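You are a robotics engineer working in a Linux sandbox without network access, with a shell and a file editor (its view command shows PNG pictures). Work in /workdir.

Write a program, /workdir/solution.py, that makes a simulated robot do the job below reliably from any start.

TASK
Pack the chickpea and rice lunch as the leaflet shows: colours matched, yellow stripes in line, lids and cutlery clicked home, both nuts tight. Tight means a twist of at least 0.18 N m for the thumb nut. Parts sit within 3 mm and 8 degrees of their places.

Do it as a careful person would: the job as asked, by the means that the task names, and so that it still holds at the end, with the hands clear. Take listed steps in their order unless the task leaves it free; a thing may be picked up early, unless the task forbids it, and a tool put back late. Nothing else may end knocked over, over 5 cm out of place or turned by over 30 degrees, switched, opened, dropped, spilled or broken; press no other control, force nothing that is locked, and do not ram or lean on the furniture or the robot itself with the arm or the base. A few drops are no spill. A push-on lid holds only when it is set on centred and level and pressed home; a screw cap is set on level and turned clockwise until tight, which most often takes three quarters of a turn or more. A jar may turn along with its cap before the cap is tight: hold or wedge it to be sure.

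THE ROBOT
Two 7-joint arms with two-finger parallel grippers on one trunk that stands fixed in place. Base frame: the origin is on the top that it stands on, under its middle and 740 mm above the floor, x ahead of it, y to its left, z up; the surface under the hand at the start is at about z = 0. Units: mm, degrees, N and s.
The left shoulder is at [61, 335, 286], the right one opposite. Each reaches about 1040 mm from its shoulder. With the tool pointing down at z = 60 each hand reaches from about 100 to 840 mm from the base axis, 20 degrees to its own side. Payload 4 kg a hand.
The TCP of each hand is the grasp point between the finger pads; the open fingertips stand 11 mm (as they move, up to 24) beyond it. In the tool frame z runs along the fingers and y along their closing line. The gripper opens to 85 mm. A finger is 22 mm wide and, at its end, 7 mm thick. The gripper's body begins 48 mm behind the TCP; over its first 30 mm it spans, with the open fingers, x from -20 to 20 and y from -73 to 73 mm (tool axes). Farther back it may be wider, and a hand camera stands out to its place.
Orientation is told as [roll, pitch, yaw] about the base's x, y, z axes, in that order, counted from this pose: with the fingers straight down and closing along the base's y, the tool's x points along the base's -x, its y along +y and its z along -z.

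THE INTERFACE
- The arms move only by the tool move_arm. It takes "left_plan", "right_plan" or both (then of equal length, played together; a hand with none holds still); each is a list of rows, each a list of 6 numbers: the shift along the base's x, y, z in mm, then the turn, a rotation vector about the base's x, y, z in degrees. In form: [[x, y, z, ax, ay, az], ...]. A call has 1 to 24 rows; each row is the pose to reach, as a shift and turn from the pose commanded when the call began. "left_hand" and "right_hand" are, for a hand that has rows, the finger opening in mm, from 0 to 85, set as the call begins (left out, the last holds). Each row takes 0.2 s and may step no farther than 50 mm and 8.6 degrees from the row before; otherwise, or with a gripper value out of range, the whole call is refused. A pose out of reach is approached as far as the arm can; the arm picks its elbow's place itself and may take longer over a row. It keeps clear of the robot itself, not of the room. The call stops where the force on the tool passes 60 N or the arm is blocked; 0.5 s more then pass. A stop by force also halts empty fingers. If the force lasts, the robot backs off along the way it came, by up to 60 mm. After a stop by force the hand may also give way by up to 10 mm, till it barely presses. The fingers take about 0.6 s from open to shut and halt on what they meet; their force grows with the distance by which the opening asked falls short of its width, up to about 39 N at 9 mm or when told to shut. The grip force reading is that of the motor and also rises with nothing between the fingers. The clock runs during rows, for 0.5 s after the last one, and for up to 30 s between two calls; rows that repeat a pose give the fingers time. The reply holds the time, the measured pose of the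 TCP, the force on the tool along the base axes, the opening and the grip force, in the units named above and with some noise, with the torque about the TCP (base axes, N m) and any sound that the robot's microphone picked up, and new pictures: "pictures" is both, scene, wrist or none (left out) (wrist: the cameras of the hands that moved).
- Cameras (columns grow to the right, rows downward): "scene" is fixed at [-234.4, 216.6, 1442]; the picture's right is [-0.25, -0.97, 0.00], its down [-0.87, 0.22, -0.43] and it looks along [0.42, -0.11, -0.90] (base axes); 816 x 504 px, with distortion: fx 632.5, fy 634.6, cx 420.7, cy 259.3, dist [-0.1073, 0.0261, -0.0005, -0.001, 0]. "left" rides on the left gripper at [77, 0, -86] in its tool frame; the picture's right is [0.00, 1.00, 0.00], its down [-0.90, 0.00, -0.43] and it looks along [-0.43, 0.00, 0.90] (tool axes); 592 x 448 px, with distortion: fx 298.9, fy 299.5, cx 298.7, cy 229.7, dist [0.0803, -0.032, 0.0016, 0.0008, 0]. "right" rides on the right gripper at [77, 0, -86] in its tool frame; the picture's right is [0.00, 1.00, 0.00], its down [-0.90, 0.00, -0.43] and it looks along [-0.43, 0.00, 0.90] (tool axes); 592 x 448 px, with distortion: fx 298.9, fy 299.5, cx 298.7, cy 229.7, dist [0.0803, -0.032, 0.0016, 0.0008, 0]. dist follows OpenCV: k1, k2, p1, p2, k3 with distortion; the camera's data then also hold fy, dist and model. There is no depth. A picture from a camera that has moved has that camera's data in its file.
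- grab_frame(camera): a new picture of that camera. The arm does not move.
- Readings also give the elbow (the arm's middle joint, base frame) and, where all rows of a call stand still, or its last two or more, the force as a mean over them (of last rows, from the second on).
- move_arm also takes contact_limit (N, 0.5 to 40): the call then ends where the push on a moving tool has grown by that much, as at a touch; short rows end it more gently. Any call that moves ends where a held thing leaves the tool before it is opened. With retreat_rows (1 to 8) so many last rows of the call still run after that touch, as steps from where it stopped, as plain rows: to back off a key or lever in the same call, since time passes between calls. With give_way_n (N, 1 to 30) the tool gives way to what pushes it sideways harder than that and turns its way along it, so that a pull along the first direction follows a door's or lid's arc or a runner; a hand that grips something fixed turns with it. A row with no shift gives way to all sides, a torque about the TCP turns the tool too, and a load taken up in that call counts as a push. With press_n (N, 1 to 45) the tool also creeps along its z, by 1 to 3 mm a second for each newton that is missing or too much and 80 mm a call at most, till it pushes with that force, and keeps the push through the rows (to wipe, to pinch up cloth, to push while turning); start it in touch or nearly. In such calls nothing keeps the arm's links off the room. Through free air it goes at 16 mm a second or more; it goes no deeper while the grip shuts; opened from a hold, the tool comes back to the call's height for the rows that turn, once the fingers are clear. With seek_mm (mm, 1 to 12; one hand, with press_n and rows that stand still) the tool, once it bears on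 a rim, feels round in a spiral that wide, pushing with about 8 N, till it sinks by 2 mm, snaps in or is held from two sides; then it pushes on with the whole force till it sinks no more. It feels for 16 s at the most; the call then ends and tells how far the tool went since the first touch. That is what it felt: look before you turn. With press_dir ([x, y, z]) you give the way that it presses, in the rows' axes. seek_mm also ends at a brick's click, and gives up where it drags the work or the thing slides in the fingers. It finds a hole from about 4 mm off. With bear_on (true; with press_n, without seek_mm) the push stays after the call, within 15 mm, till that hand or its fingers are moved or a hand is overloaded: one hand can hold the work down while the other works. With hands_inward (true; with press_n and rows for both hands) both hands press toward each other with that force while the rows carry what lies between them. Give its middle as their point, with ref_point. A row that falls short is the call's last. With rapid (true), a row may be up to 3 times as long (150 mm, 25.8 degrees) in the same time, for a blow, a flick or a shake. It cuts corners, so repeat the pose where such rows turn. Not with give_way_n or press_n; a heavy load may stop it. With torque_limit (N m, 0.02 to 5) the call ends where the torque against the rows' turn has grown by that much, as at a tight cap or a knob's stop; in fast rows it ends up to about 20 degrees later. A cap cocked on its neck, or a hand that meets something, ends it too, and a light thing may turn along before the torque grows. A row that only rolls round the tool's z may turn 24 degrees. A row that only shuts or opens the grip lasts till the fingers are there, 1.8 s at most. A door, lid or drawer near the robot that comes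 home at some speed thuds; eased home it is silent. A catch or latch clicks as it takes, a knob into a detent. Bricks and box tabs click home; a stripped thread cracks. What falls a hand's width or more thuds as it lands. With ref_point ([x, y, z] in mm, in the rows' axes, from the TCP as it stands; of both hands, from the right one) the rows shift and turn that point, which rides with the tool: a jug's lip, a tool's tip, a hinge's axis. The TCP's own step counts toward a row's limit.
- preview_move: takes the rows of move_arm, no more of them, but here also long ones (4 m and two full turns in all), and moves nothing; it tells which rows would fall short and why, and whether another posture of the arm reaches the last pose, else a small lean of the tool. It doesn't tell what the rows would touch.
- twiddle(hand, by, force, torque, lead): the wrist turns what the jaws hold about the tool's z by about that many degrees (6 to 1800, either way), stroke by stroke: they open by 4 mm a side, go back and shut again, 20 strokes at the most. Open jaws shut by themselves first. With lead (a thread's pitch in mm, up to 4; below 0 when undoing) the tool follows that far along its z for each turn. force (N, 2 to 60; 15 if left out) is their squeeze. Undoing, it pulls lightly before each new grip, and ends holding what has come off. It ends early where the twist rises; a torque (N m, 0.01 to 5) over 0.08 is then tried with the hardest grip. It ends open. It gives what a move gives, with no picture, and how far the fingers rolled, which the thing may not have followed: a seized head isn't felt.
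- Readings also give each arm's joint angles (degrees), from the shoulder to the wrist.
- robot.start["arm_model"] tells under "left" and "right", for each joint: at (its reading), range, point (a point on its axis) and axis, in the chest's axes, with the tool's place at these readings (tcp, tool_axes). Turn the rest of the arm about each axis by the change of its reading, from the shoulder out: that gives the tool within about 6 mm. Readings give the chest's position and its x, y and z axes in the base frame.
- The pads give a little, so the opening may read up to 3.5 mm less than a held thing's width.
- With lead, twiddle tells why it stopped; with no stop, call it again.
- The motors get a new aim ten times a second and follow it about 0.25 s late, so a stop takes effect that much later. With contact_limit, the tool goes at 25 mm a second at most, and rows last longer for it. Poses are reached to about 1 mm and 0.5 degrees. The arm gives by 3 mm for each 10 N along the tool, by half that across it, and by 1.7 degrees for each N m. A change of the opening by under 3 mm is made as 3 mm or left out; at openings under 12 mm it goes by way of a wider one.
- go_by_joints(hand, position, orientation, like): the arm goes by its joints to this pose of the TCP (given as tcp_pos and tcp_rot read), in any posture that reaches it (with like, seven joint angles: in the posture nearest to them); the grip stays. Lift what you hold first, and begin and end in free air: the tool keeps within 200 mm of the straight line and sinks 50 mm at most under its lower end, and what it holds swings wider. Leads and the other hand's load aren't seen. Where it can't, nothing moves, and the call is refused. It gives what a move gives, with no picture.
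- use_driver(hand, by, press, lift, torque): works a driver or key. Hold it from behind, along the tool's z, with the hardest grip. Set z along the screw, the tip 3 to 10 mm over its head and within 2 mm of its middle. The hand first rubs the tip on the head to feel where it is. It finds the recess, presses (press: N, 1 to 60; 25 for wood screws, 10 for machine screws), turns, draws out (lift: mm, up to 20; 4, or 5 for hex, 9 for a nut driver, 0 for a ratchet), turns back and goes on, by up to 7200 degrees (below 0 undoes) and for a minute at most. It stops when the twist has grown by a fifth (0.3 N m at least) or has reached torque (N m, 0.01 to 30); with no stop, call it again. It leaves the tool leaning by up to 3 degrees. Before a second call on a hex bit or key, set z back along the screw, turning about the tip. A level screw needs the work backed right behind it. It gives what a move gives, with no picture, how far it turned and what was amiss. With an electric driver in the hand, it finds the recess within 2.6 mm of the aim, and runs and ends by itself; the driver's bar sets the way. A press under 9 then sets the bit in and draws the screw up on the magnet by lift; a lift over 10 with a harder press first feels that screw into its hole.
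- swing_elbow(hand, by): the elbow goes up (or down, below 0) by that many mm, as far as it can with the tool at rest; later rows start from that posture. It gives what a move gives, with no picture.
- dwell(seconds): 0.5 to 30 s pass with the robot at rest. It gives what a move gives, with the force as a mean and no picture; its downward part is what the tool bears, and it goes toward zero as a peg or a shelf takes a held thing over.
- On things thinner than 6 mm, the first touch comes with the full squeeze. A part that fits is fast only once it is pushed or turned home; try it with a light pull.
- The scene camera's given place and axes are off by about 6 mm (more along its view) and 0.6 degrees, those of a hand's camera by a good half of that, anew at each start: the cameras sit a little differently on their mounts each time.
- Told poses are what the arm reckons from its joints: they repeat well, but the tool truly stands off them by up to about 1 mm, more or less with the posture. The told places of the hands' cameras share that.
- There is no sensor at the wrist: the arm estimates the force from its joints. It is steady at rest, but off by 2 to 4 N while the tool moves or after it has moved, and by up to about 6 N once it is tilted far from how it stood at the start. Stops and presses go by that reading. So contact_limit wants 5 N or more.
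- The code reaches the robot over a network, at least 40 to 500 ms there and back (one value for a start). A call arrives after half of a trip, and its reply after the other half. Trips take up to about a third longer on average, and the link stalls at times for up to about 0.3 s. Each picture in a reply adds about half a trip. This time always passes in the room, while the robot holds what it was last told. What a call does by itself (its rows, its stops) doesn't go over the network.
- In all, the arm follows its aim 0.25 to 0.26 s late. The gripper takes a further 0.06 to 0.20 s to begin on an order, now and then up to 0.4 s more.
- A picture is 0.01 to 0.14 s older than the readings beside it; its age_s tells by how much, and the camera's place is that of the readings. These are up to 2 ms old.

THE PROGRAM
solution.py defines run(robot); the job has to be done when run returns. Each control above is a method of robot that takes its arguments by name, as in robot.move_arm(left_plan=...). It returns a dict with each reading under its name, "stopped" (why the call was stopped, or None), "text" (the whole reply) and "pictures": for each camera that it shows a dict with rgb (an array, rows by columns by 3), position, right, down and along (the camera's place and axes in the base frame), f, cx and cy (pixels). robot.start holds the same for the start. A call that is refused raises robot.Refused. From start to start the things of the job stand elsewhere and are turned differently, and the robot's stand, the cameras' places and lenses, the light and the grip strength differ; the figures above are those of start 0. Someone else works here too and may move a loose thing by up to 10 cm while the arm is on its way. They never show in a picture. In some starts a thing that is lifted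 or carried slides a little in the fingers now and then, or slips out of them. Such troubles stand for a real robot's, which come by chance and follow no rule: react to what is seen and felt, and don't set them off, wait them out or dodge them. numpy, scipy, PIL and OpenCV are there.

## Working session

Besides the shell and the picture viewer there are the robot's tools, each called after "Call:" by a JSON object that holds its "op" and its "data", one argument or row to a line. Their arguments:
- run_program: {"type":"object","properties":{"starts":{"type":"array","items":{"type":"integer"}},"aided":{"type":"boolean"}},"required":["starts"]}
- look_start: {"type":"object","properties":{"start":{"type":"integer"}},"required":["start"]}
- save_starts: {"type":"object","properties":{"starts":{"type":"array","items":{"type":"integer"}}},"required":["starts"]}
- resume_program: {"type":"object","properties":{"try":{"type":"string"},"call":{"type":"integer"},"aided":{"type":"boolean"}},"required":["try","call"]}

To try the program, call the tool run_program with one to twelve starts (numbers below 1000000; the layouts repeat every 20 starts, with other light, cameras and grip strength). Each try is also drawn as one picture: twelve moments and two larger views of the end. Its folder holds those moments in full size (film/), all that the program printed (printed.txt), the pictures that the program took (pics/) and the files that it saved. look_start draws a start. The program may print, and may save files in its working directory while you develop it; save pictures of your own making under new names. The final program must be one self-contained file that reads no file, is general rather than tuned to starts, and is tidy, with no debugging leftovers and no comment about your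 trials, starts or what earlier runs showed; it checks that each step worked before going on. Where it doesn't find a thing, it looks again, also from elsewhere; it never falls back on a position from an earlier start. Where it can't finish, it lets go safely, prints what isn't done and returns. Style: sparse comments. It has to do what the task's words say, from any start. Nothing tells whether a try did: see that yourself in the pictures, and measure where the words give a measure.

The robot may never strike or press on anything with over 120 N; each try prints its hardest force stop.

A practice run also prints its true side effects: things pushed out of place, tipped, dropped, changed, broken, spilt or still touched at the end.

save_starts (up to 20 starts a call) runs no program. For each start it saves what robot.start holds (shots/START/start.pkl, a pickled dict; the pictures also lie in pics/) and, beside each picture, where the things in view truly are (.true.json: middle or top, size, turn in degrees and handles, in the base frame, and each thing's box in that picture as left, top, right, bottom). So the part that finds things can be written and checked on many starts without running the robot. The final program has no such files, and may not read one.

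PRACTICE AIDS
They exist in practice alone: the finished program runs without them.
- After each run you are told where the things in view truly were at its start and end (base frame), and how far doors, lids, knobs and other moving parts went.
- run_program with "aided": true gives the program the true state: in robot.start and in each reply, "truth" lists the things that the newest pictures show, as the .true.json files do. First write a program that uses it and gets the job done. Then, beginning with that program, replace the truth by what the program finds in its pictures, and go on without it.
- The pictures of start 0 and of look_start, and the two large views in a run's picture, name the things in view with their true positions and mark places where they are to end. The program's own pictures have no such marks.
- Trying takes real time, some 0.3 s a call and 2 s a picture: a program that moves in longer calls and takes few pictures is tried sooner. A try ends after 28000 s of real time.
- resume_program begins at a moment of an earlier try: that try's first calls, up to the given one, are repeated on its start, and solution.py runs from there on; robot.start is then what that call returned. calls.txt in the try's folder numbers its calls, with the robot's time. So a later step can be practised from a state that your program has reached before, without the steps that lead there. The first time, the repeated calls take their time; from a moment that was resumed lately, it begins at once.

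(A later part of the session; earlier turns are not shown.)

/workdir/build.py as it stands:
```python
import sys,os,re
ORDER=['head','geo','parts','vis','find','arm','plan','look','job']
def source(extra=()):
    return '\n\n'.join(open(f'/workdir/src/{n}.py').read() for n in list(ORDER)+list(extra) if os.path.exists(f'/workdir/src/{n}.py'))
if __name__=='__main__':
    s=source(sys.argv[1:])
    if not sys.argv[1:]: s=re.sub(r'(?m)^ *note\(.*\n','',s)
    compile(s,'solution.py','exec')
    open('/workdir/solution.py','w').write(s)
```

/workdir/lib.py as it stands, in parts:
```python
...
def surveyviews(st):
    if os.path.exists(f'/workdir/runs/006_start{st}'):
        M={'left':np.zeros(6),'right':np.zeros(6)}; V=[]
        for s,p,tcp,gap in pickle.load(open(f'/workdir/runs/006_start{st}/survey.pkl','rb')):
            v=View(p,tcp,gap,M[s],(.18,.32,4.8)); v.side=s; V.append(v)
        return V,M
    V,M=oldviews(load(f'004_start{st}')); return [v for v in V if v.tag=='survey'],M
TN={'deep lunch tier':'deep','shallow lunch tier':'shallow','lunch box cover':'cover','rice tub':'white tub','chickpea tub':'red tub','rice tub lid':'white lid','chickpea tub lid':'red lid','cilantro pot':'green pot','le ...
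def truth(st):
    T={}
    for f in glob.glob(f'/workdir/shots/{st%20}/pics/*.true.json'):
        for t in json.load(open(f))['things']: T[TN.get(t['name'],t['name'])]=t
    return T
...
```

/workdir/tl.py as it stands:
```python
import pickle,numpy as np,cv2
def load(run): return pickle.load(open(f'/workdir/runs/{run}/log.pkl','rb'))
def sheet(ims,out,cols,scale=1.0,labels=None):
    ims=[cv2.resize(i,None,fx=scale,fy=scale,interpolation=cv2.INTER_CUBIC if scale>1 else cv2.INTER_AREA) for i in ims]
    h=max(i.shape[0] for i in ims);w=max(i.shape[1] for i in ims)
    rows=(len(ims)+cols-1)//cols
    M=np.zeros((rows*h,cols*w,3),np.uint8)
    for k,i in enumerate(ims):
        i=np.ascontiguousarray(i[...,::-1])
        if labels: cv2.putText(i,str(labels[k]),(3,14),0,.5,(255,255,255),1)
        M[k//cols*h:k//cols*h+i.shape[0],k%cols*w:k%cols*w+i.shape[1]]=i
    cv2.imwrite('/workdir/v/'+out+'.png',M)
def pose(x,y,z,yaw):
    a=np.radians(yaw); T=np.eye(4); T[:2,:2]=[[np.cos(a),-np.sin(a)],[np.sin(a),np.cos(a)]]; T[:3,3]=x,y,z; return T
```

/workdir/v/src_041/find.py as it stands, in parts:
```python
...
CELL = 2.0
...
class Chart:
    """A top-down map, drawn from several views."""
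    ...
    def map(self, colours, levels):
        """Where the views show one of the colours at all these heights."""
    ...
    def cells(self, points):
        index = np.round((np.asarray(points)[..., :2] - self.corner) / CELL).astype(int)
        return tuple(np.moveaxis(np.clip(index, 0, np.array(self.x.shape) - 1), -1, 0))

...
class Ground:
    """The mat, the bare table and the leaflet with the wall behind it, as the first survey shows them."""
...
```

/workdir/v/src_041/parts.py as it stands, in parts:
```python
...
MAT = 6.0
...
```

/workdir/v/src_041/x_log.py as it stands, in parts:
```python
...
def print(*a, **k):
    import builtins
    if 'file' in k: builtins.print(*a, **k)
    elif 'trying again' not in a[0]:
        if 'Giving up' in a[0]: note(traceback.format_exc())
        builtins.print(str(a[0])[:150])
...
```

```bash
cd /workdir && cat src/find.py src/arm.py
```

```text
# ---------------------------------------------------------------- finding things

CELL = 2.0
TABLE = (20.0, 720.0, -560.0, 820.0)
FLAT = (8, 8, 0.05, 0.03, 0.03, 8)
FREE = (8, 8, 4, 8, 8, 8)


class Chart:
    """A top-down map, drawn from several views."""

    def __init__(self, views, bounds=TABLE):
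        self.views, self.corner = views, np.array(bounds[::2])
        self.x, self.y = np.meshgrid(np.arange(*bounds[:2], CELL), np.arange(*bounds[2:], CELL), indexing='ij')
        self.layers = {}

    def layer(self, z):
        """For each view, the cells' pixels at this height and how much they count."""
        if z not in self.layers:
            self.layers = dict(list(self.layers.items())[-1:])
            points = np.stack([self.x, self.y, np.full_like(self.x, z)], -1)
            self.layers[z] = []
            for view in self.views:
                uv = view.project(points).astype(np.float32)
                sight = view.pose[:3, 3] - points
                steep = sight[..., 2] / np.linalg.norm(sight, axis=-1)
                self.layers[z].append((uv, (view.clear(uv) * steep ** 4).astype(np.float16)))
        return self.layers[z]

    def map(self, colours, levels):
        """Where the views show one of the colours at all these heights."""
        total, weights = np.zeros(self.x.shape, np.float32), np.full(self.x.shape, 1e-3, np.float32)
        for view, *layers in zip(self.views, *(self.layer(z) for z in levels)):
            image = np.minimum(sum(view.mask(c) for c in colours), 1)
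            weight = np.min([np.float32(weight) for _, weight in layers], 0)
            total += weight * np.min([view.sample(uv, image) for uv, _ in layers], 0)
            weights += weight
        return total / weights

    def cells(self, points):
        index = np.round((np.asarray(points)[..., :2] - self.corner) / CELL).astype(int)
        return tuple(np.moveaxis(np.clip(index, 0, np.array(self.x.shape) - 1), -1, 0))

    def footprint(self, part, pose, grow=0.0):
        image = np.zeros(self.x.shape, np.uint8)
        hull = cv2.convexHull(np.stack(self.cells(apply(pose, part.skin))[::-1], 1).astype(np.int32))
        cv2.fillConvexPoly(image, hull, 1)
        if grow:
            cv2.polylines(image, [hull], True, 1, int(2 * grow / CELL))
        return image > 0

    def candidates(self, part, taken, level=MAT, count=4):
        """Poses on this level where the map looks most like the part."""
        levels = [level + part.height - 4] + [level + 3] * (part.height > 20 and part.looks != ('grain',))
        image = self.map(part.looks, levels) * ~taken
        half = int(part.radius / CELL) + 7
        yaws = np.arange(0, 180 if part.colour == 'teal' else max(part.period, 1), 600 / max(part.radius, 60))
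        scores = []
        for yaw in yaws:
            shape = np.zeros((2 * half + 1, 2 * half + 1), np.uint8)
            for solid in part.solids:
                corners = apply(turn(z=yaw), solid.skin(3))[:, 1::-1] / CELL + half
                cv2.fillConvexPoly(shape, cv2.convexHull(np.round(16 * corners).astype(np.int32)), 1, shift=4)
            band = cv2.dilate(shape, cv2.getStructuringElement(cv2.MORPH_ELLIPSE, (9, 9))) - shape
            scores.append(cv2.filter2D(image, -1, shape / shape.sum() - band / band.sum(), borderType=cv2.BORDER_CONSTANT))
        scores = np.array(scores)
        best, found = scores.max(0), []
        while len(found) < count and best.max() > 0.15:
            cell = np.unravel_index(best.argmax(), best.shape)
            pose = shift(self.x[cell], self.y[cell], level) @ turn(z=yaws[scores[:, cell[0], cell[1]].argmax()])
            found.append((best[cell], pose))
            best[np.hypot(self.x - pose[0, 3], self.y - pose[1, 3]) < max(0.8 * part.radius, 25)] = 0
        return found


def fit(part, views, guess, spread, stages, obstacles=()):
    """The part's pose that suits the views best, and how well the pictures bear it out."""
    middle = shift(z=part.height / 2)
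    cameras = [inv(v.pose) for v in views]

    def pose(x):
        return guess @ middle @ twist(x[:3], x[3:]) @ inv(middle)

    x, support, count = align(lambda x: [Sighting(v, part, pose(x), obstacles) for v in views],
                              lambda x: [c @ pose(x) for c in cameras], spread, stages)
    return pose(x), support * ramp(count, 0, 15)


def shown(view, part, pose, obstacles):
    """The share of the part that the view can show."""
    points = apply(pose, part.skin[::max(1, len(part.skin) // 24)])
    return np.mean(view.within(view.project(points)) & ~view.hidden(points, obstacles, 3))


def best_views(views, part, pose, obstacles, count=3):
    """The views of one hand that show most of the part."""
    merits = [shown(view, part, pose, obstacles) ** 2 / distance(view.pose, pose) for view in views]
    order = np.argsort(merits)[::-1]
    first = views[order[0]]
    return [views[k] for k in order if views[k].mount is first.mount and merits[k] >= 0.5 * merits[order[0]]][:count]


def marks(part, views, pose):
    """How well the coloured marks on a tier or the cover agree with the pose."""
    total = 0.0
    for solid in part.solids:
        if solid.colour not in (None, 'teal'):
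            top = np.c_[solid.points - 1.3 * solid.normals, np.full(len(solid.points), solid.high)]
            points = apply(pose @ solid.at, top)
            total += sum(v.sample(v.project(points)[None], v.mask(solid.colour)).mean() for v in views)
    return total


def flipped(part, view):
    """1 if the view shows a hollow face where a plain one should be or the reverse, -1 if not, 0 if it cannot tell."""
    solid = part.solids[0]
    eye = apply(inv(part.pose @ solid.at), view.pose[:3, 3])
    face = solid.high if eye[2] > solid.low else solid.low
    spokes = solid.points[:, None] - solid.normals[:, None] * np.arange(1.5, 9)[:, None]
    uv = view.project(apply(part.pose @ solid.at, np.insert(spokes, 2, face, axis=2)))
    if abs(eye[2] - face) < 0.5 * np.linalg.norm(eye) or view.clear(uv).mean() < 0.9:
        return 0
    shades = np.log(view.sample(uv, cv2.GaussianBlur(view.rgb, (0, 0), 0.7)) + 40)
    hollow = np.median(np.ptp(shades, axis=1).max(-1)) > 0.22
    note('   relief', np.median(np.ptp(shades, axis=1).max(-1)), face, abs(eye[2] - face) / np.linalg.norm(eye))
    return 1 if hollow != ((face == solid.high) == (solid.wall > 0)) else -1


def spot(chart, part, obstacles, taken, levels, leans=(0,)):
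    """The poses of the part that the chart's views bear out, each with its merit."""
    offers, top = [offer for level in levels for offer in chart.candidates(part, taken, level)], shift(z=part.height)
    for (score, guess), lean in product(offers, leans):
        views = best_views(chart.views, part, guess, obstacles)
        if lean:
            guess = fit(part, views, guess @ top @ turn(x=lean) @ inv(top), FREE, (8, 6), obstacles)[0]
        if part.colour == 'teal':
            pose = fit(part, views, guess, FLAT, (6, 3), obstacles)[0]
            pose = max((pose, pose @ turn(z=180)), key=lambda p: marks(part, views, p))
            pose, support = fit(part, views, pose, FLAT, (3, 1.5), obstacles)
            support += 0.2
        else:
            pose, support = fit(part, views, guess, FREE, (4, 2, 1), obstacles)
        core = apply(pose, [(0, 0, part.height), (0, 0, 0.65 * part.height)])
        buried = any(solid.clearance(at, core).min() < -4 for solid, at in obstacles)
        if support > 0.45 and support + score > 0.85 and not buried:
            yield support + 0.3 * score - 0.05 * part.tipped, part, pose


def search(chart, wanted, known, taken, levels=(MAT,)):
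    """Gives poses to those wanted parts that the chart's views show on these levels; the surest go first."""
    obstacles = [(s, p.pose) for p in known for s in p.solids[:1]]
    taken = taken.copy()
    for part in known:
        taken |= chart.footprint(part, part.pose) & (MAT in levels)
    offers = [(*offer, part) for part in wanted
              for lie in (np.eye(4), *(() if part.last is None else LIES.get(part.kind, ())))
              for offer in spot(chart, copy.copy(part).lay(lie), obstacles, taken, levels)]
    for _, model, pose, part in sorted(offers, key=lambda offer: -offer[0]):
        shape = chart.footprint(model, pose)
        if part.pose is None and taken[shape].mean() < 0.3:
            part.lay(model.lie).pose = pose
            taken |= shape


class Ground:
    """The mat, the bare table and the leaflet with the wall behind it, as the first survey shows them."""

    def __init__(self, chart):
        self.chart = Chart([])
        self.bare = cv2.medianBlur(chart.map(('wood',), (MAT,)), 5) > 0.6
        self.backdrop, self.behind = [], np.zeros(chart.x.shape, bool)
        paper = cv2.morphologyEx(np.uint8(chart.map(('paper',), (MAT,)) > 0.4), cv2.MORPH_CLOSE, np.ones((5, 5)))
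        count, labels, stats, _ = cv2.connectedComponentsWithStats(paper)
        widest = 1 + stats[1:, cv2.CC_STAT_WIDTH].argmax() if count > 1 else 0
        if widest and stats[widest, cv2.CC_STAT_WIDTH] * CELL > 250:
            sheet = labels == widest
            foot = np.percentile(np.where(sheet, chart.x, np.inf).min(0)[sheet.any(0)], 30)
            edge = chart.y[sheet & (np.abs(chart.x - foot - 6) < 7)]
            left, right = edge.max(), min(edge.min(), edge.max() - 420)
            profile = [(foot, 0), (foot + 200, 0), (foot + 200, 290), (foot + 90, 290)]
            self.backdrop = [(Solid(profile, -left, -right, at=turn(x=90)), np.eye(4)),
                             (block(0, 300, -1200, 1200, 0, 900), shift(foot + 192))]
            self.behind = (chart.x > foot) & (chart.y < left + 0.5 * (chart.x - foot))
        patches = cv2.morphologyEx(np.uint8(chart.map(('mat',), (MAT,)) > 0.4), cv2.MORPH_OPEN, np.ones((9, 9)))
        _, labels, stats, _ = cv2.connectedComponentsWithStats(patches)
        for k in np.argsort(stats[1:, cv2.CC_STAT_AREA])[-1:]:
            patches = cv2.fillConvexPoly(0 * patches, cv2.convexHull(cv2.findNonZero(np.uint8(labels == k + 1))), 1)
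        self.mat = (patches > 0) & ~self.bare & ~self.behind

    def level(self, points):
        return np.where(self.bare[self.chart.cells(points)], 0, MAT)
# ---------------------------------------------------------------- the arms

DOWN = np.diag([-1.0, 1, -1, 1])
UPPER_ARM, FOREARM, WRIST = 421.0, 314.0, 310.0
NEAR, FAR, APART, TRUNK = 260.0, 712.0, 178.0, 0.0


class Trouble(Exception):
    """A step did not go as planned."""


class Blocked(Trouble):
    """An arm met something on its way."""


def tool(x, y, z, yaw, pitch=0.0):
    return shift(x, y, z) @ turn(z=yaw) @ turn(y=pitch) @ DOWN


def raised(pose, by):
    return shift(z=by) @ pose


def between(A, B, share):
    step = twist(degrees=share * rotvec(B @ inv(A))) @ A
    step[:3, 3] = A[:3, 3] + share * (B[:3, 3] - A[:3, 3])
    return step


def paced(poses, step=42.0, swing=7.5):
    """Rows along a path that start and end softly."""
    cost = np.cumsum([0] + [max(distance(A, B) / step, angle(A, B) / swing, 1e-6) for A, B in zip(poses, poses[1:])])
    count = int(np.ceil(1.4 * cost[-1]))
    time = np.arange(1, count + 1) / count
    places = np.interp(cost[-1] * (time - 0.4 * np.sin(2 * np.pi * time) / (2 * np.pi)), cost, np.arange(len(poses)))
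    starts = np.minimum(places.astype(int), len(poses) - 2)
    return [between(poses[k], poses[k + 1], p - k) for k, p in zip(starts, places)]


class Hand:
    """One arm: the pose last commanded, its camera's mount and what it holds."""

    def __init__(self, robot, side):
        self.robot, self.side = robot, side
        self.sign = 1 if side == 'left' else -1
        self.shoulder = np.array([61, 335 * self.sign, 286.0])
        parks = [tool(x, y * self.sign, 380, 180 + 60 * self.sign) for x, y in ((260, 750), (420, 640))]
        eye = robot.start['pictures']['scene']['position']
        self.park = parks[int(np.linalg.norm(raised(parks[0], 150)[:3, 3] - eye) < 330)]
        self.mount, self.mat = np.zeros(6), np.zeros(3)
        self.load = self.hold = self.seen = None
        self.heard = False
        self.take(robot.start, moved=True)

    def take(self, reply, moved=False):
        self.reply = reply
        self.pose = shift(*self.read('tcp_pos'))
        self.pose[:3, :3] = Rotation.from_euler('xyz', self.read('tcp_rot'), degrees=True).as_matrix() @ DOWN[:3, :3]
        if moved:
            self.aim = self.pose

    def read(self, name):
        return self.reply[f'{self.side}_{name}']

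    def polar(self, pose):
        """The wrist's distance and bearing from the shoulder, the TCP's height, the hand's roll and its lean."""
        out = apply(pose, (0, 0, -WRIST)) - self.shoulder
        bearing, yaw = np.degrees(np.arctan2(out[1], out[0])), yaw_of(pose)
        return np.r_[np.hypot(*out[:2]), bearing, pose[2, 3], (yaw - bearing) % 360, rotvec(turn(z=-yaw) @ pose @ DOWN)]

    def from_polar(self, polar):
        """The pose with these figures, drawn into reach."""
        radius, bearing, z, roll = polar[:4]
        pose = turn(z=bearing + roll) @ twist(degrees=polar[4:]) @ DOWN
        back = -WRIST * pose[:3, 2]
        rise = z + back[2] - self.shoulder[2]
        radius = np.clip(radius, np.sqrt(max(NEAR ** 2 - rise ** 2, 170 ** 2)), np.sqrt(FAR ** 2 - rise ** 2))
        out = np.array([np.cos(np.radians(bearing)), np.sin(np.radians(bearing))])
        pose[:3, 3] = *(self.shoulder[:2] + radius * out - back[:2]), z
        while radius > 400 and self.berth(pose) < APART:
            radius, pose[:2, 3] = radius - 4, pose[:2, 3] - 4 * out
        return pose

    def berth(self, pose):
        """The wrist's distance from the other upper arm when that is parked."""
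        upper = np.array([0.16, -0.34 * self.sign, 0.93])
        out = apply(pose, (0, 0, -WRIST)) - self.shoulder * (1, -1, 1)
        return np.linalg.norm(out - max(out @ upper, 0) * upper)

    def bend(self, pose):
        """The angle between the hand and the forearm while the elbow is up."""
        out = apply(pose, (0, 0, -WRIST)) - self.shoulder
        span, across = np.linalg.norm(out), np.hypot(*out[:2])
        slope = np.arctan2(out[2], across) - np.arccos((span ** 2 + FOREARM ** 2 - UPPER_ARM ** 2) / (2 * span * FOREARM))
        return np.degrees(np.arccos(np.r_[np.cos(slope) * out[:2] / across, np.sin(slope)] @ pose[:3, 2]))

    def wound(self):
        """The hand's roll, counted on past a full turn."""
        rough = 180 - self.sign * self.read('joint angles')[6]
        return rough + wrap(self.polar(self.aim)[3] - rough)

    def strain(self, pose):
        """How awkward a pose is for the arm; infinite out of its reach."""
        wrist = apply(pose, (0, 0, -WRIST))
        span, berth = np.linalg.norm(wrist - self.shoulder), self.berth(pose)
        roll = abs(self.polar(pose)[3] - 180)
        if not NEAR <= span <= FAR or roll > 160 or berth < APART or wrist[0] < TRUNK or self.bend(pose) > 106:
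            return np.inf
        return (2 * ramp(span, 370, NEAR) ** 2 + ramp(span, 660, FAR) + 2 * ramp(roll, 120, 160) ** 2
                + 2 * ramp(berth, APART + 40, APART) + 12 * ramp(wrist[0], TRUNK + 125, TRUNK) ** 2)

    def ease(self, pose):
        """The strain of reaching straight down to the place of this pose."""
        x, y, z = pose[:3, 3]
        return self.strain(tool(x, y, z + 20, self.polar(tool(x, y, z, 0))[1] + 180))

    def route(self, goal, clear, front=180.0):
        """Round the shoulder to the goal, on an arc flattened in front, no higher than it takes to be clear.

        The hand changes its reach, roll and lean within front of straight ahead, and not far out to its side."""
        a, b = self.polar(self.aim), self.polar(goal)
        outmost = min(front, max(60, min(self.sign * a[1], self.sign * b[1])))
        bounds = sorted((-self.sign * front, self.sign * outmost))
        stops = [a, *(np.r_[p[0], np.clip(p[1], *bounds), p[2:]] for p in (a, b)), b]
        counts = np.ceil(np.max(np.abs(np.diff(stops, axis=0)) / (20, 2.5, np.inf, 8, 4, 4, 4), 1) + (0, 1e-6, 0))
        line = np.vstack([a] + [np.linspace(p, q, int(n) + 1)[1:] for p, q, n in zip(stops, stops[1:], counts)])
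        count, ahead = len(line) - 1, np.maximum(np.cos(np.radians(line[:, 1])), 0.01)
        line[:, 0] = np.minimum(line[:, 0], max(480, a[0] * ahead[0], b[0] * ahead[-1]) / ahead)
        for polar in line:
            polar[2] = min(a[2], b[2])
            while polar[2] < 370 and not clear(self.from_polar(polar)):
                polar[2] += 12
        z = np.maximum(line[:, 2], np.r_[a[2], np.zeros(count - 1), b[2]])
        steps = np.abs(np.arange(count + 1)[:, None] - np.arange(count + 1))
        z = (z - 25 * np.maximum(steps - 1, 0)).max(1)
        line[:, 2] = np.minimum(np.maximum.accumulate(z), np.maximum.accumulate(z[::-1])[::-1])
        if count == 1 and all(clear(pose) for pose in (self.aim, goal)):
            return [self.aim, goal]
        return [self.aim, *(self.from_polar(polar) for polar in line), goal]

    def reaches(self, path):
        picks = np.unique(np.linspace(1, len(path) - 1, 24).round().astype(int))
        return 'short' not in self.robot.preview_move(**{f'{self.side}_plan': self.rows([path[k] for k in picks])})['text']

    def way(self, goal, clear):
        """A route that the arm can follow."""
        for front in (180, 55):
            path = self.route(goal, clear, front)
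            if self.reaches(path):
                return path
        raise Trouble(f'the {self.side} arm cannot get there')

    def raise_elbow(self):
        """Swings the elbow back up if it has strayed to a side."""
        line = apply(self.pose, (0, 0, -WRIST)) - self.shoulder
        line /= np.linalg.norm(line)
        out = self.read('elbow') - self.shoulder
        out -= (out @ line) * line
        sag = np.linalg.norm(out) * np.hypot(*line[:2]) - out[2]
        if sag > 0.12 * np.linalg.norm(out):
            self.take(self.robot.swing_elbow(hand=self.side, by=float(max(sag, 10))))

    def rows(self, poses):
        rows, last = [], np.zeros(3)
        for pose in poses:
            spin = rotvec(pose @ inv(self.aim))
            last = min((spin, spin * (1 - 360 / (np.linalg.norm(spin) + 1e-9)) if spin.any() else spin),
                       key=lambda s: np.linalg.norm(s - last))
            rows.append([float(v) for v in np.r_[pose[:3, 3] - self.aim[:3, 3], last]])
        return rows

    def play(self, poses, opening=None, look=False, **options):
        """Runs through the poses; tells why the arm stopped early, if it did."""
        if opening is not None:
            options[f'{self.side}_hand'] = float(np.clip(opening, 0, 85))
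        self.heard = False
        for k in range(0, len(poses), 24):
            if look and k + 24 >= len(poses):
                options['pictures'] = 'wrist'
            line = [self.aim] + poses[k:k + 24]
            self.take(self.robot.move_arm(**{f'{self.side}_plan': self.rows(line[1:])}, **options))
            self.aim = line[-1]
            self.heard |= 'snap' in self.reply['text'] or 'click' in self.reply['text']
            gone = 'left the tool' in (self.reply['stopped'] or '')
            if self.load and (gone or self.read('finger_gap') < GRIPS[self.load.kind][0] / 2):
                part, self.load, self.aim = self.load, None, self.pose
                part.lose(self.pose @ self.hold)
                raise Trouble(f'the {part.name} slipped out of the fingers')
            if self.reply['stopped']:
                line = [between(A, B, share) for A, B in zip(line, line[1:]) for share in np.linspace(0, 1, 21)]
                self.aim = min(line, key=lambda p: distance(p, self.pose))
                return self.reply['stopped']
        return None

    def follow(self, path, opening=None, look=False, step=42.0):
        """Moves through free air."""
        poses = paced(path, step)
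        stopped = self.play(poses + poses[-1:] * (2 * look), opening, look)
        if stopped or distance(self.pose, self.aim) > 7 or angle(self.pose, self.aim) > 3:
            note('blocked', stopped, self.aim, self.pose, distance(self.pose, self.aim), angle(self.pose, self.aim), self.read('joint angles'), self.read('force'))
            self.aim = self.pose
            raise Blocked(f'the {self.side} arm did not get through')
        if look:
            self.aim = between(self.aim, self.pose, 0.5 if distance(self.aim, self.pose) < 1.5 else 0.9)
            return self.view()

    def go(self, goal, opening=None, look=False, step=42.0):
        return self.follow([self.aim, goal], opening, look, step)

    def feel(self, goal, limit, step=2.0):
        """Goes straight towards the goal until the push grows by the limit; tells whether it did."""
        count = int(np.ceil(distance(self.aim, goal) / step + 0.01))
        return bool(self.play([between(self.aim, goal, (k + 1) / count) for k in range(count)], contact_limit=limit))

    def roll(self, degrees, step=22.0, **options):
        """Rolls the hand about its own axis, clockwise as seen from above."""
        count = int(abs(degrees) / step) + 1
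        stopped = self.play([self.aim @ turn(z=degrees * (k + 1) / count) for k in range(count)], **options)
        if stopped:
            self.aim = self.pose
        return stopped

    def slid(self, change, sunk):
        """The hold after the load has shifted and turned between the pads."""
        pads = shift(z=fingertip(GRIPS[self.load.kind][0]) - 8)
        return shift(z=sunk) @ pads @ twist(change[:3], change[3:]) @ inv(pads) @ self.hold

    def fit_load(self, view, spread, stages, sunk=0):
        """The hold that suits the view best, and its support."""
        camera = inv(view.pose) @ view.tool
        change, support, _ = align(lambda x: [Sighting(view, self.load, view.tool @ self.slid(x, sunk))],
                                   lambda x: [camera @ self.slid(x, sunk)], spread, stages)
        return self.slid(change, sunk), support

    def view(self):
        self.seen = View(self.reply['pictures'][self.side], self.pose[:3, 3], self.read('finger_gap'), self.mount, self.mat)
        self.mat[2] = self.seen.mat[2]
        return self.seen

    def unwind(self):
        """Takes up the posture with the elbow high and every joint far from its limits."""
        if self.aim[2, 3] < 360:
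            polar = self.polar(self.aim)
            polar[2] = 370
            self.play(paced([self.aim, self.from_polar(polar)]))
        pose = tool(330, 335 * self.sign + 70, 350, 90 * self.sign)
        self.take(self.robot.go_by_joints(hand=self.side, position=[float(v) for v in pose[:3, 3]],
                                          orientation=[0, 0, 90 * self.sign],
                                          like=[-14, 0, 0, 100, 0, 80, 90 + 14 * self.sign]))
        self.aim = pose
```

```bash
cd /workdir && cat t4.py; cat lib.py | head -60; ls runs | tail -12; cat sd.sh sm.sh
```

```text
from lib import *
import sys
ims=[]
for st in map(int,sys.argv[1:]):
    V,M=surveyviews(st); T=truth(st); t0=time.time()
    C=Chart(V); G=Ground(C); K=kit(); known=[]
    for grp in (K[:3],K[3:],K):
        known+=search(C,[p for p in grp if p.pose is None],known,G.behind)
    bad=[]
    for p in K:
        if p.pose is None: bad.append('MISS '+p.name); continue
        if p.name in T and p.name!='nut':
            t=T[p.name]; e=np.hypot(*(apply(p.pose,(0,0,p.height/2))[:2]-t['centre'][:2])); dy=wrap(yaw_of(p.pose)-t['yaw'],p.period) if p.period else 0
            if e>9 or abs(dy)>5: bad.append(f'{p.name} e{e:.0f} y{dy:.0f}')
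        if p.merit<0.75: bad.append(f'({p.name} {p.merit:.2f})')
    print(st,f'{time.time()-t0:.1f}s',np.round(getattr(G,'foot',0)),bad)
    im=np.stack([G.mat*90+G.bare*160,G.mat*90+G.bare*60,G.behind*160],-1).astype(np.uint8)
    for p in known: im[C.footprint(p,p.pose)]+=np.array([0,100,90],np.uint8)
    ims.append(im[::-1,::-1])
    pickle.dump(([(p.name,p.pose) for p in K]),open(f'v/found{st}.pkl','wb'))
sheet(ims,'a'+sys.argv[1],4,0.7)
import build,os
def note(*a): pass
for _n in build.ORDER:
    _f=f'/workdir/src/{_n}.py'
    if os.path.exists(_f): exec(compile(open(_f).read(),_f,'exec'))
from tl import load,sheet
import pickle,time
np.set_printoptions(precision=2,suppress=True,linewidth=170)
def oldviews(L):
    M={'left':np.zeros(6),'right':np.zeros(6)}; out=[]
    for t,c,r in L:
        if t=='truth': continue
        p=r['pictures'][c]; A=np.stack([p['right'],p['down'],p['along']],1)@CAMERA[:3,:3].T
        v=View(p,p['position']-A@CAMERA[:3,3],85,M[c],(.18,.32,4.8)); v.tag=t; v.side=c; out.append(v)
    return out,M
def draw(view,items,S=3,box=None,pad=25,hand=False):
    im=cv2.resize(view.rgb.astype(np.uint8),None,fx=S,fy=S,interpolation=cv2.INTER_CUBIC); U=[]
    for part,pose,obs in items:
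        s=Sighting(view,part,pose,obs)
        if not s.expected: continue
        pl=inv(view.pose)@pose; s.search(pl,3); sup=s.support(pl); U.append(s.start)
        for u,k in zip(s.start,sup): cv2.circle(im,tuple(np.round(((u+.5)*S-.5)*8).astype(int)),10,(255*(1-k),255*k,255*(1-k)),-1,cv2.LINE_AA,3)
    if hand:
        for s in fingers(view.gap):
            u=view.project(apply(view.tool,s.skin(3))); cv2.polylines(im,[cv2.convexHull(np.round((u+.5)*S).astype(np.int32))],True,(0,255,255),1)
    if box is None and U and not hand:
        U=np.vstack(U); lo=np.maximum(U.min(0)-pad,0); hi=U.max(0)+pad; box=[*lo,*hi]
    if box is not None:
        b=(np.array(box)*S).astype(int); im=im[b[1]:b[3],b[0]:b[2]]
    return im
def fitsize(im,w,h):
    s=min(w/im.shape[1],h/im.shape[0]); return cv2.resize(im,None,fx=s,fy=s,interpolation=cv2.INTER_AREA if s<1 else cv2.INTER_CUBIC)
import json,glob
def surveyviews(st):
    if os.path.exists(f'/workdir/runs/006_start{st}'):
        M={'left':np.zeros(6),'right':np.zeros(6)}; V=[]
        for s,p,tcp,gap in pickle.load(open(f'/workdir/runs/006_start{st}/survey.pkl','rb')):
            v=View(p,tcp,gap,M[s],(.18,.32,4.8)); v.side=s; V.append(v)
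        return V,M
    V,M=oldviews(load(f'004_start{st}')); return [v for v in V if v.tag=='survey'],M
TN={'deep lunch tier':'deep','shallow lunch tier':'shallow','lunch box cover':'cover','rice tub':'white tub','chickpea tub':'red tub','rice tub lid':'white lid','chickpea tub lid':'red lid','cilantro pot':'green pot','lemon pot':'yellow pot','yogurt pot':'blue pot','chili pot':'orange pot','lunch spoon':'spoon','lunch fork':'fork','thumb nut':'nut',**{f'{c} pot cap':f'{c} cap' for c in RINGS}}
def truth(st):
    T={}
    for f in glob.glob(f'/workdir/shots/{st%20}/pics/*.true.json'):
        for t in json.load(open(f))['things']: T[TN.get(t['name'],t['name'])]=t
    return T
def runviews(run):
    out=[]
    for d in pickle.load(open(f'/workdir/runs/{run}/views.pkl','rb')):
        v=View(dict(d['pic'],rgb=cv2.imdecode(d['pic']['rgb'],1)),d['tcp'],d['gap'],d['mount'],d['mat']); v.d=d; v.side=d['side']; out.append(v)
    return out
def state_of(v):
    K=kit(); packed=[]
    for p,l in zip(K,v.d.get('lies') or []): p.lay(l)
    for p,(n,pose,pk) in zip(K,v.d['parts']):
        p.pose=pose
        if pk: packed.append(p)
    load=next((p for p in K if p.name==v.d['load'] and p.pose is None),None)
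    return K,packed,load
def overlay(v,S=2,box=None):
039_start19
039_start6
040_start19
041_start0
041_start11
041_start12
041_start14
041_start15
041_start17
041_start18
041_start19
041_start6
grep -E '^#####|TIPPED|FLIP|located|TROUBLE|trouble|^=====|^blocked|^met|make room|gone|put down|RESULT|^drag|Error' runs/$1/log.txt | sed -n '/#####/,$p' | cut -c1-${4:-135} | awk -v n=${2:-3} '{k=substr($0,1,26); c[k]++; if (c[k]<=n) print}' | head -${3:-45}
for d in runs/$1_*; do echo "## $d $(tail -1 $d/calls.txt | cut -d' ' -f1-3) $(grep -c '^  view' $d/log.txt) views, $(grep -c RESULT $d/log.txt) results, $(grep -c '^  hop' $d/log.txt) hops, $(grep ^cpu $d/log.txt)"; awk '/^=====/{c=$2" "$3} /TROUBLE|FAULT|^blocked|^met|make room|gone|put down|Error|find box|located|thud|crack|passed its|held thing/{print "   ["c"] "$0}' $d/log.txt | cut -c1-170 | head -${2:-14}; done
```

```bash
cd /workdir && bash sd.sh 041_start15 2>&1 | cut -c1-200 | tail -70
```

```text
##### DROP red tub [498.3 57.2 164.9 y-89.4 t4.2]
TROUBLE dropped on purpose
located red tub (1.00 0.00 0.00) [515.6 54.2 12.7 y94.4 t1.1]
===== red tub 0.47 left [8.9 -0.0 89.0 y180.0 t35.0] 0.00 False
TROUBLE the red tub is not where it was
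located red tub (0.00 0.00 1.00) [515.1 55.8 52.4 y90.2 t48.4]
===== red tub 2.19 left [0.0 -21.0 47.8 y-90.0 t0.0] 0.00 True
RESULT red tub [0.1 0.4 -0.0 y0.1 t0.0] 0.84
===== white tub 2.40 left [0.0 21.0 47.8 y90.0 t0.0] 0.00 True
RESULT white tub [0.0 -0.2 -0.0 y0.1 t0.0] 0.79
===== red lid 3.19 right [0.0 21.0 23.7 y90.0 t0.0] 0.00 True
TROUBLE the red lid is not between the fingers
located red lid (0.00 0.00 1.00) [325.5 351.4 4.0 y90.3 t2.0]
===== white lid 2.77 right [0.0 -21.0 23.7 y90.0 t0.0] 0.00 True
RESULT white lid [0.2 0.7 -0.0 y0.1 t0.0] 0.83
===== red lid 4.18 left [0.0 -21.0 23.7 y90.0 t0.0] 0.00 True
RESULT red lid [-0.7 -0.3 -0.0 y-0.0 t0.0] 0.86
===== shallow 0.00 left [0.0 56.8 44.3 y180.0 t0.0] 0.00 True
RESULT shallow [0.0 0.0 0.0 y-0.0 t0.0] 0.84
===== green pot 0.76 left [0.0 0.0 34.9 y-0.0 t0.0] 0.00 True
##### DROP green pot [413.2 80.4 167.2 y0.1 t0.4]
TROUBLE dropped on purpose
located green pot (1.00 0.00 0.00) [399.9 80.6 3.4 y180.0 t2.0]
===== blue pot 0.94 right [0.0 0.0 34.9 y60.0 t0.0] 0.00 True
RESULT blue pot [-0.5 -0.3 -0.0 y0.0 t0.0] 0.74
===== green pot 0.80 right [12.2 0.0 27.4 y-0.0 t55.0] 0.00 False
put down green pot [319.6 125.1 32.4 y0.2 t34.8]
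===== green pot 0.28 right [0.0 0.0 34.9 y150.0 t0.0] 0.00 True
RESULT green pot [1.0 -0.1 -0.0 y0.0 t0.0] 0.77
===== yellow pot 1.77 right [0.0 0.0 35.2 y90.0 t0.0] 0.00 True
RESULT yellow pot [-0.0 0.4 0.0 y-0.0 t0.0] 0.86
===== orange pot 4.19 right [-2.0 -7.6 33.6 y75.0 t20.0] 0.00 True
RESULT orange pot [-0.5 -0.3 -0.0 y-0.0 t0.0] 0.95
===== green cap 1.12 left [0.0 0.0 26.1 y120.0 t0.0] 0.00 True
##### DROP green cap [478.3 132.8 168.1 y30.1 t4.0]
TROUBLE dropped on purpose
located green cap (0.00 0.00 1.00) [451.1 105.9 90.4 y2.3 t22.9]
===== green cap 1.85 left [-2.0 0.5 25.8 y165.0 t10.0] 0.00 True
FLIP green cap (0.00 0.00 -1.00)
make room green cap []
make room green cap []
make room green cap []
drag green cap [451.9 109.7 78.1 y86.2 t43.8] [-10.0 -17.3 0.0 y-0.0 t0.0] left [449.1 101.9 111.0 y30.0 t0.0] 1.53
dragged [449.3 101.5 125.9 y30.0 t0.1] [0.7, 0.4, 0.5]
located green cap (0.00 0.00 1.00) [446.9 101.6 93.8 y2.3 t9.5]
```

```bash
cd /workdir && bash sd.sh 041_start15 6 120 | tail -n +44 | cut -c1-160 | head -60
```

```text
drag green cap [451.9 109.7 78.1 y86.2 t43.8] [-10.0 -17.3 0.0 y-0.0 t0.0] left [449.1 101.9 111.0 y30.0 t0.0] 1.53
dragged [449.3 101.5 125.9 y30.0 t0.1] [0.7, 0.4, 0.5]
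located green cap (0.00 0.00 1.00) [446.9 101.6 93.8 y2.3 t9.5]
===== green cap 5.04 left [-9.3 -2.5 26.1 y-165.0 t40.0] 0.00 True
FLIP green cap (0.00 0.00 -1.00)
make room green cap []
drag green cap [448.1 108.6 77.0 y90.4 t21.1] [5.2 -19.3 0.0 y-0.0 t0.0] right [448.4 104.3 112.4 y-60.0 t0.0] 3.72
dragged [449.0 104.2 126.1 y-59.9 t0.3] [-0.3, 0.9, -0.2]
located green cap (0.00 0.00 1.00) [448.7 105.6 85.7 y-0.0 t15.1]
===== green cap 0.56 right [0.0 0.0 24.2 y165.0 t0.0] 0.00 True
FLIP green cap (0.00 0.00 -1.00)
TROUBLE the grip missed the green cap
located green cap (0.00 0.00 1.00) [479.7 124.9 68.3 y-0.2 t3.1]
make room green cap []
located green cap (0.00 0.00 1.00) [450.1 104.8 88.8 y1.7 t12.8]
===== green cap 6.66 right [6.8 -6.8 26.1 y-45.0 t40.0] 0.00 True
FLIP green cap (0.00 0.00 -1.00)
TROUBLE the grip missed the green cap
located green cap (0.00 0.00 1.00) [447.3 105.1 85.7 y0.4 t15.6]
===== green cap 0.57 right [0.0 0.0 24.2 y-165.0 t0.0] 0.00 True
FLIP green cap (0.00 0.00 -1.00)
TROUBLE the grip missed the green cap
===== green cap 0.57 left [0.0 0.0 24.2 y180.0 t0.0] 0.00 True
FLIP green cap (0.00 0.00 -1.00)
TROUBLE the grip missed the green cap
===== green cap 0.71 right [0.0 0.0 24.2 y-150.0 t0.0] 0.00 True
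put down green cap [329.8 151.0 37.5 y-90.0 t50.8]
===== blue cap 0.64 left [0.0 0.0 24.6 y90.0 t0.0] 0.00 True
##### DROP blue cap [490.6 99.3 167.7 y0.2 t9.6]
TROUBLE dropped on purpose
located blue cap (0.00 0.00 1.00) [441.9 64.1 74.1 y0.7 t8.8]
make room blue cap []
FLIP blue cap (0.00 0.00 -1.00)
drag blue cap [440.9 64.2 77.2 y89.6 t8.5] [20.0 0.0 0.0 y-0.0 t0.0] left [440.7 62.4 113.3 y30.0 t0.0] 10.61
dragged [460.1 61.6 102.5 y29.8 t0.4] [-1.8, -2.1, 5.6]
located blue cap (0.00 0.00 1.00) [453.6 64.9 75.8 y1.4 t6.5]
make room blue cap []
FLIP blue cap (0.00 0.00 -1.00)
===== blue cap 2.53 left [6.1 -3.6 26.7 y150.0 t30.0] 0.00 False
met [455.7 64.2 101.7 y59.0 t9.8] [455.6 63.9 120.9 y59.1 t9.8] [1.2, -0.9, 1.2] 
TROUBLE the fingers met something at the blue cap
located blue cap (0.00 0.00 1.00) [452.4 65.0 77.7 y-0.7 t6.5]
===== blue cap 10.77 right [0.0 0.0 24.2 y-45.0 t0.0] 6.47 False
FLIP blue cap (0.00 0.00 -1.00)
===== blue cap 2.44 left [7.1 -4.1 26.5 y150.0 t35.0] 0.00 False
put down blue cap [470.2 317.4 35.0 y119.3 t59.8]
===== blue cap 0.29 left [17.7 -0.0 34.7 y180.0 t35.0] 0.00 False
TROUBLE the blue cap is not where it was
located blue cap (0.00 0.00 1.00) [491.2 273.6 5.7 y0.9 t1.5]
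```

```bash
cd /workdir && export OMP_NUM_THREADS=1 OPENBLAS_NUM_THREADS=1 && cat > t55.py <<'E'
from lib import *
ims=[]
for st in range(20):
    V,M=surveyviews(st); T=truth(st)
    C=Chart(V); G=Ground(C)
    d=CELL*cv2.distanceTransform(np.uint8(~G.mat),cv2.DIST_L2,5)
    P=[(n,np.array(t['centre'][:2])) for n,t in T.items() if n in TN.values()]
    ds=[d[C.cells(p)] for n,p in P]
    A=np.array([p for n,p in P])
    print(st,'mat x',C.x[G.mat].min(),C.x[G.mat].max(),'y',C.y[G.mat].min(),C.y[G.mat].max(),'| parts x',A[:,0].min().round(),A[:,0].max().round(),'y',A[:,1].min().round(),A[:,1].max().round(),'off mat',np.round(max(ds)), 'bare y', C.y[G.bare&(C.x>150)&(C.x<400)].min(),C.y[G.bare].max())
    im=np.stack([G.mat*90+G.bare*160,G.mat*90+G.bare*60,G.behind*160],-1).astype(np.uint8)
    o=C.map(('orange',),(MAT+8,))>0.5
    im[o]=(255,255,0)
    ims.append(im[::-1,::-1])
sheet(ims,'a',4,0.6)
E
python3 t55.py
```

```text
0 mat x 192.0 718.0 y -48.0 496.0 | parts x 178.0 536.0 y -397.0 495.0 off mat 348.0 bare y -520.0 818.0
1 mat x 188.0 718.0 y -274.0 598.0 | parts x 177.0 549.0 y -244.0 622.0 off mat 24.0 bare y -426.0 818.0
2 mat x 190.0 718.0 y -278.0 600.0 | parts x 178.0 499.0 y -293.0 559.0 off mat 16.0 bare y -436.0 764.0
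3 mat x 190.0 718.0 y -280.0 594.0 | parts x 181.0 556.0 y -272.0 572.0 off mat 19.0 bare y -438.0 818.0
4 mat x 176.0 718.0 y -288.0 598.0 | parts x 180.0 497.0 y -302.0 574.0 off mat 14.0 bare y -434.0 818.0
5 mat x 192.0 718.0 y -276.0 594.0 | parts x 177.0 500.0 y -302.0 605.0 off mat 29.0 bare y -432.0 818.0
6 mat x 132.0 708.0 y -220.0 660.0 | parts x 137.0 463.0 y -253.0 659.0 off mat 34.0 bare y -384.0 818.0
7 mat x 190.0 718.0 y -278.0 596.0 | parts x 174.0 533.0 y -302.0 596.0 off mat 24.0 bare y -436.0 802.0
8 mat x 192.0 718.0 y -244.0 630.0 | parts x 179.0 515.0 y -298.0 526.0 off mat 54.0 bare y -432.0 760.0
9 mat x 184.0 718.0 y -274.0 592.0 | parts x 178.0 566.0 y -254.0 626.0 off mat 34.0 bare y -430.0 804.0
10 mat x 186.0 718.0 y -226.0 650.0 | parts x 177.0 544.0 y -254.0 676.0 off mat 28.0 bare y -384.0 808.0
11 mat x 138.0 710.0 y -330.0 554.0 | parts x 129.0 444.0 y -309.0 534.0 off mat 10.0 bare y -486.0 712.0
12 mat x 188.0 718.0 y -274.0 596.0 | parts x 172.0 521.0 y -298.0 623.0 off mat 28.0 bare y -434.0 804.0
13 mat x 188.0 718.0 y -284.0 594.0 | parts x 173.0 547.0 y -304.0 602.0 off mat 20.0 bare y -440.0 798.0
14 mat x 188.0 718.0 y -278.0 600.0 | parts x 184.0 495.0 y -293.0 559.0 off mat 14.0 bare y -436.0 760.0
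15 mat x 192.0 718.0 y -376.0 500.0 | parts x 175.0 475.0 y -394.0 444.0 off mat 25.0 bare y -526.0 660.0
16 mat x 190.0 718.0 y -334.0 552.0 | parts x 184.0 501.0 y -337.0 562.0 off mat 10.0 bare y -488.0 710.0
17 mat x 170.0 718.0 y -262.0 620.0 | parts x 178.0 473.0 y -304.0 606.0 off mat 46.0 bare y -434.0 754.0
18 mat x 186.0 718.0 y -274.0 596.0 | parts x 175.0 522.0 y -305.0 617.0 off mat 30.0 bare y -432.0 818.0
19 mat x 182.0 718.0 y -332.0 538.0 | parts x 172.0 540.0 y -394.0 503.0 off mat 64.0 bare y -520.0 810.0
```

View /workdir/v/a.png

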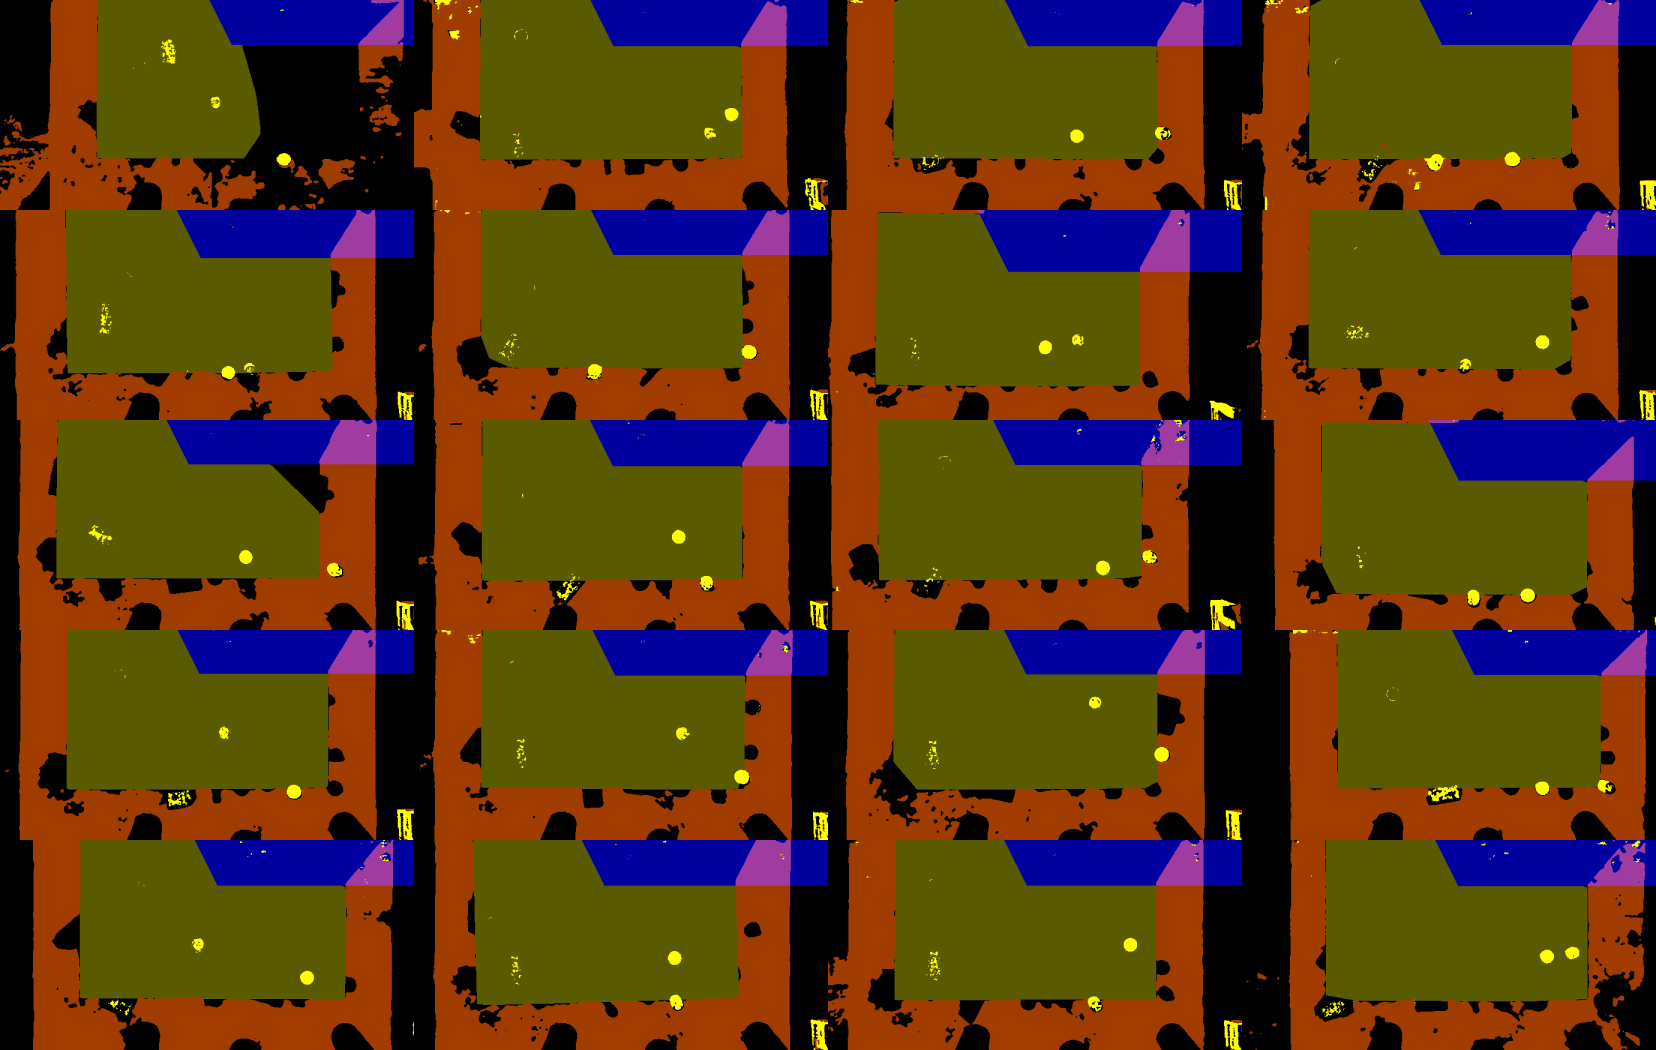

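```bash
cd /workdir && bash sd.sh 041_start15 20 200 | tail -n +96 | cut -c1-160 | head -60; tail -5 runs/041_start15/printed.txt
```

```text
===== blue cap 0.29 left [17.7 -0.0 34.7 y180.0 t35.0] 0.00 False
TROUBLE the blue cap is not where it was
located blue cap (0.00 0.00 1.00) [491.2 273.6 5.7 y0.9 t1.5]
Giving up: the orange cap could not be packed.
Not done: the cover is not packed; the orange cap is not packed; the blue cap is not packed; the yellow cap is not packed; the green cap is not packed
```

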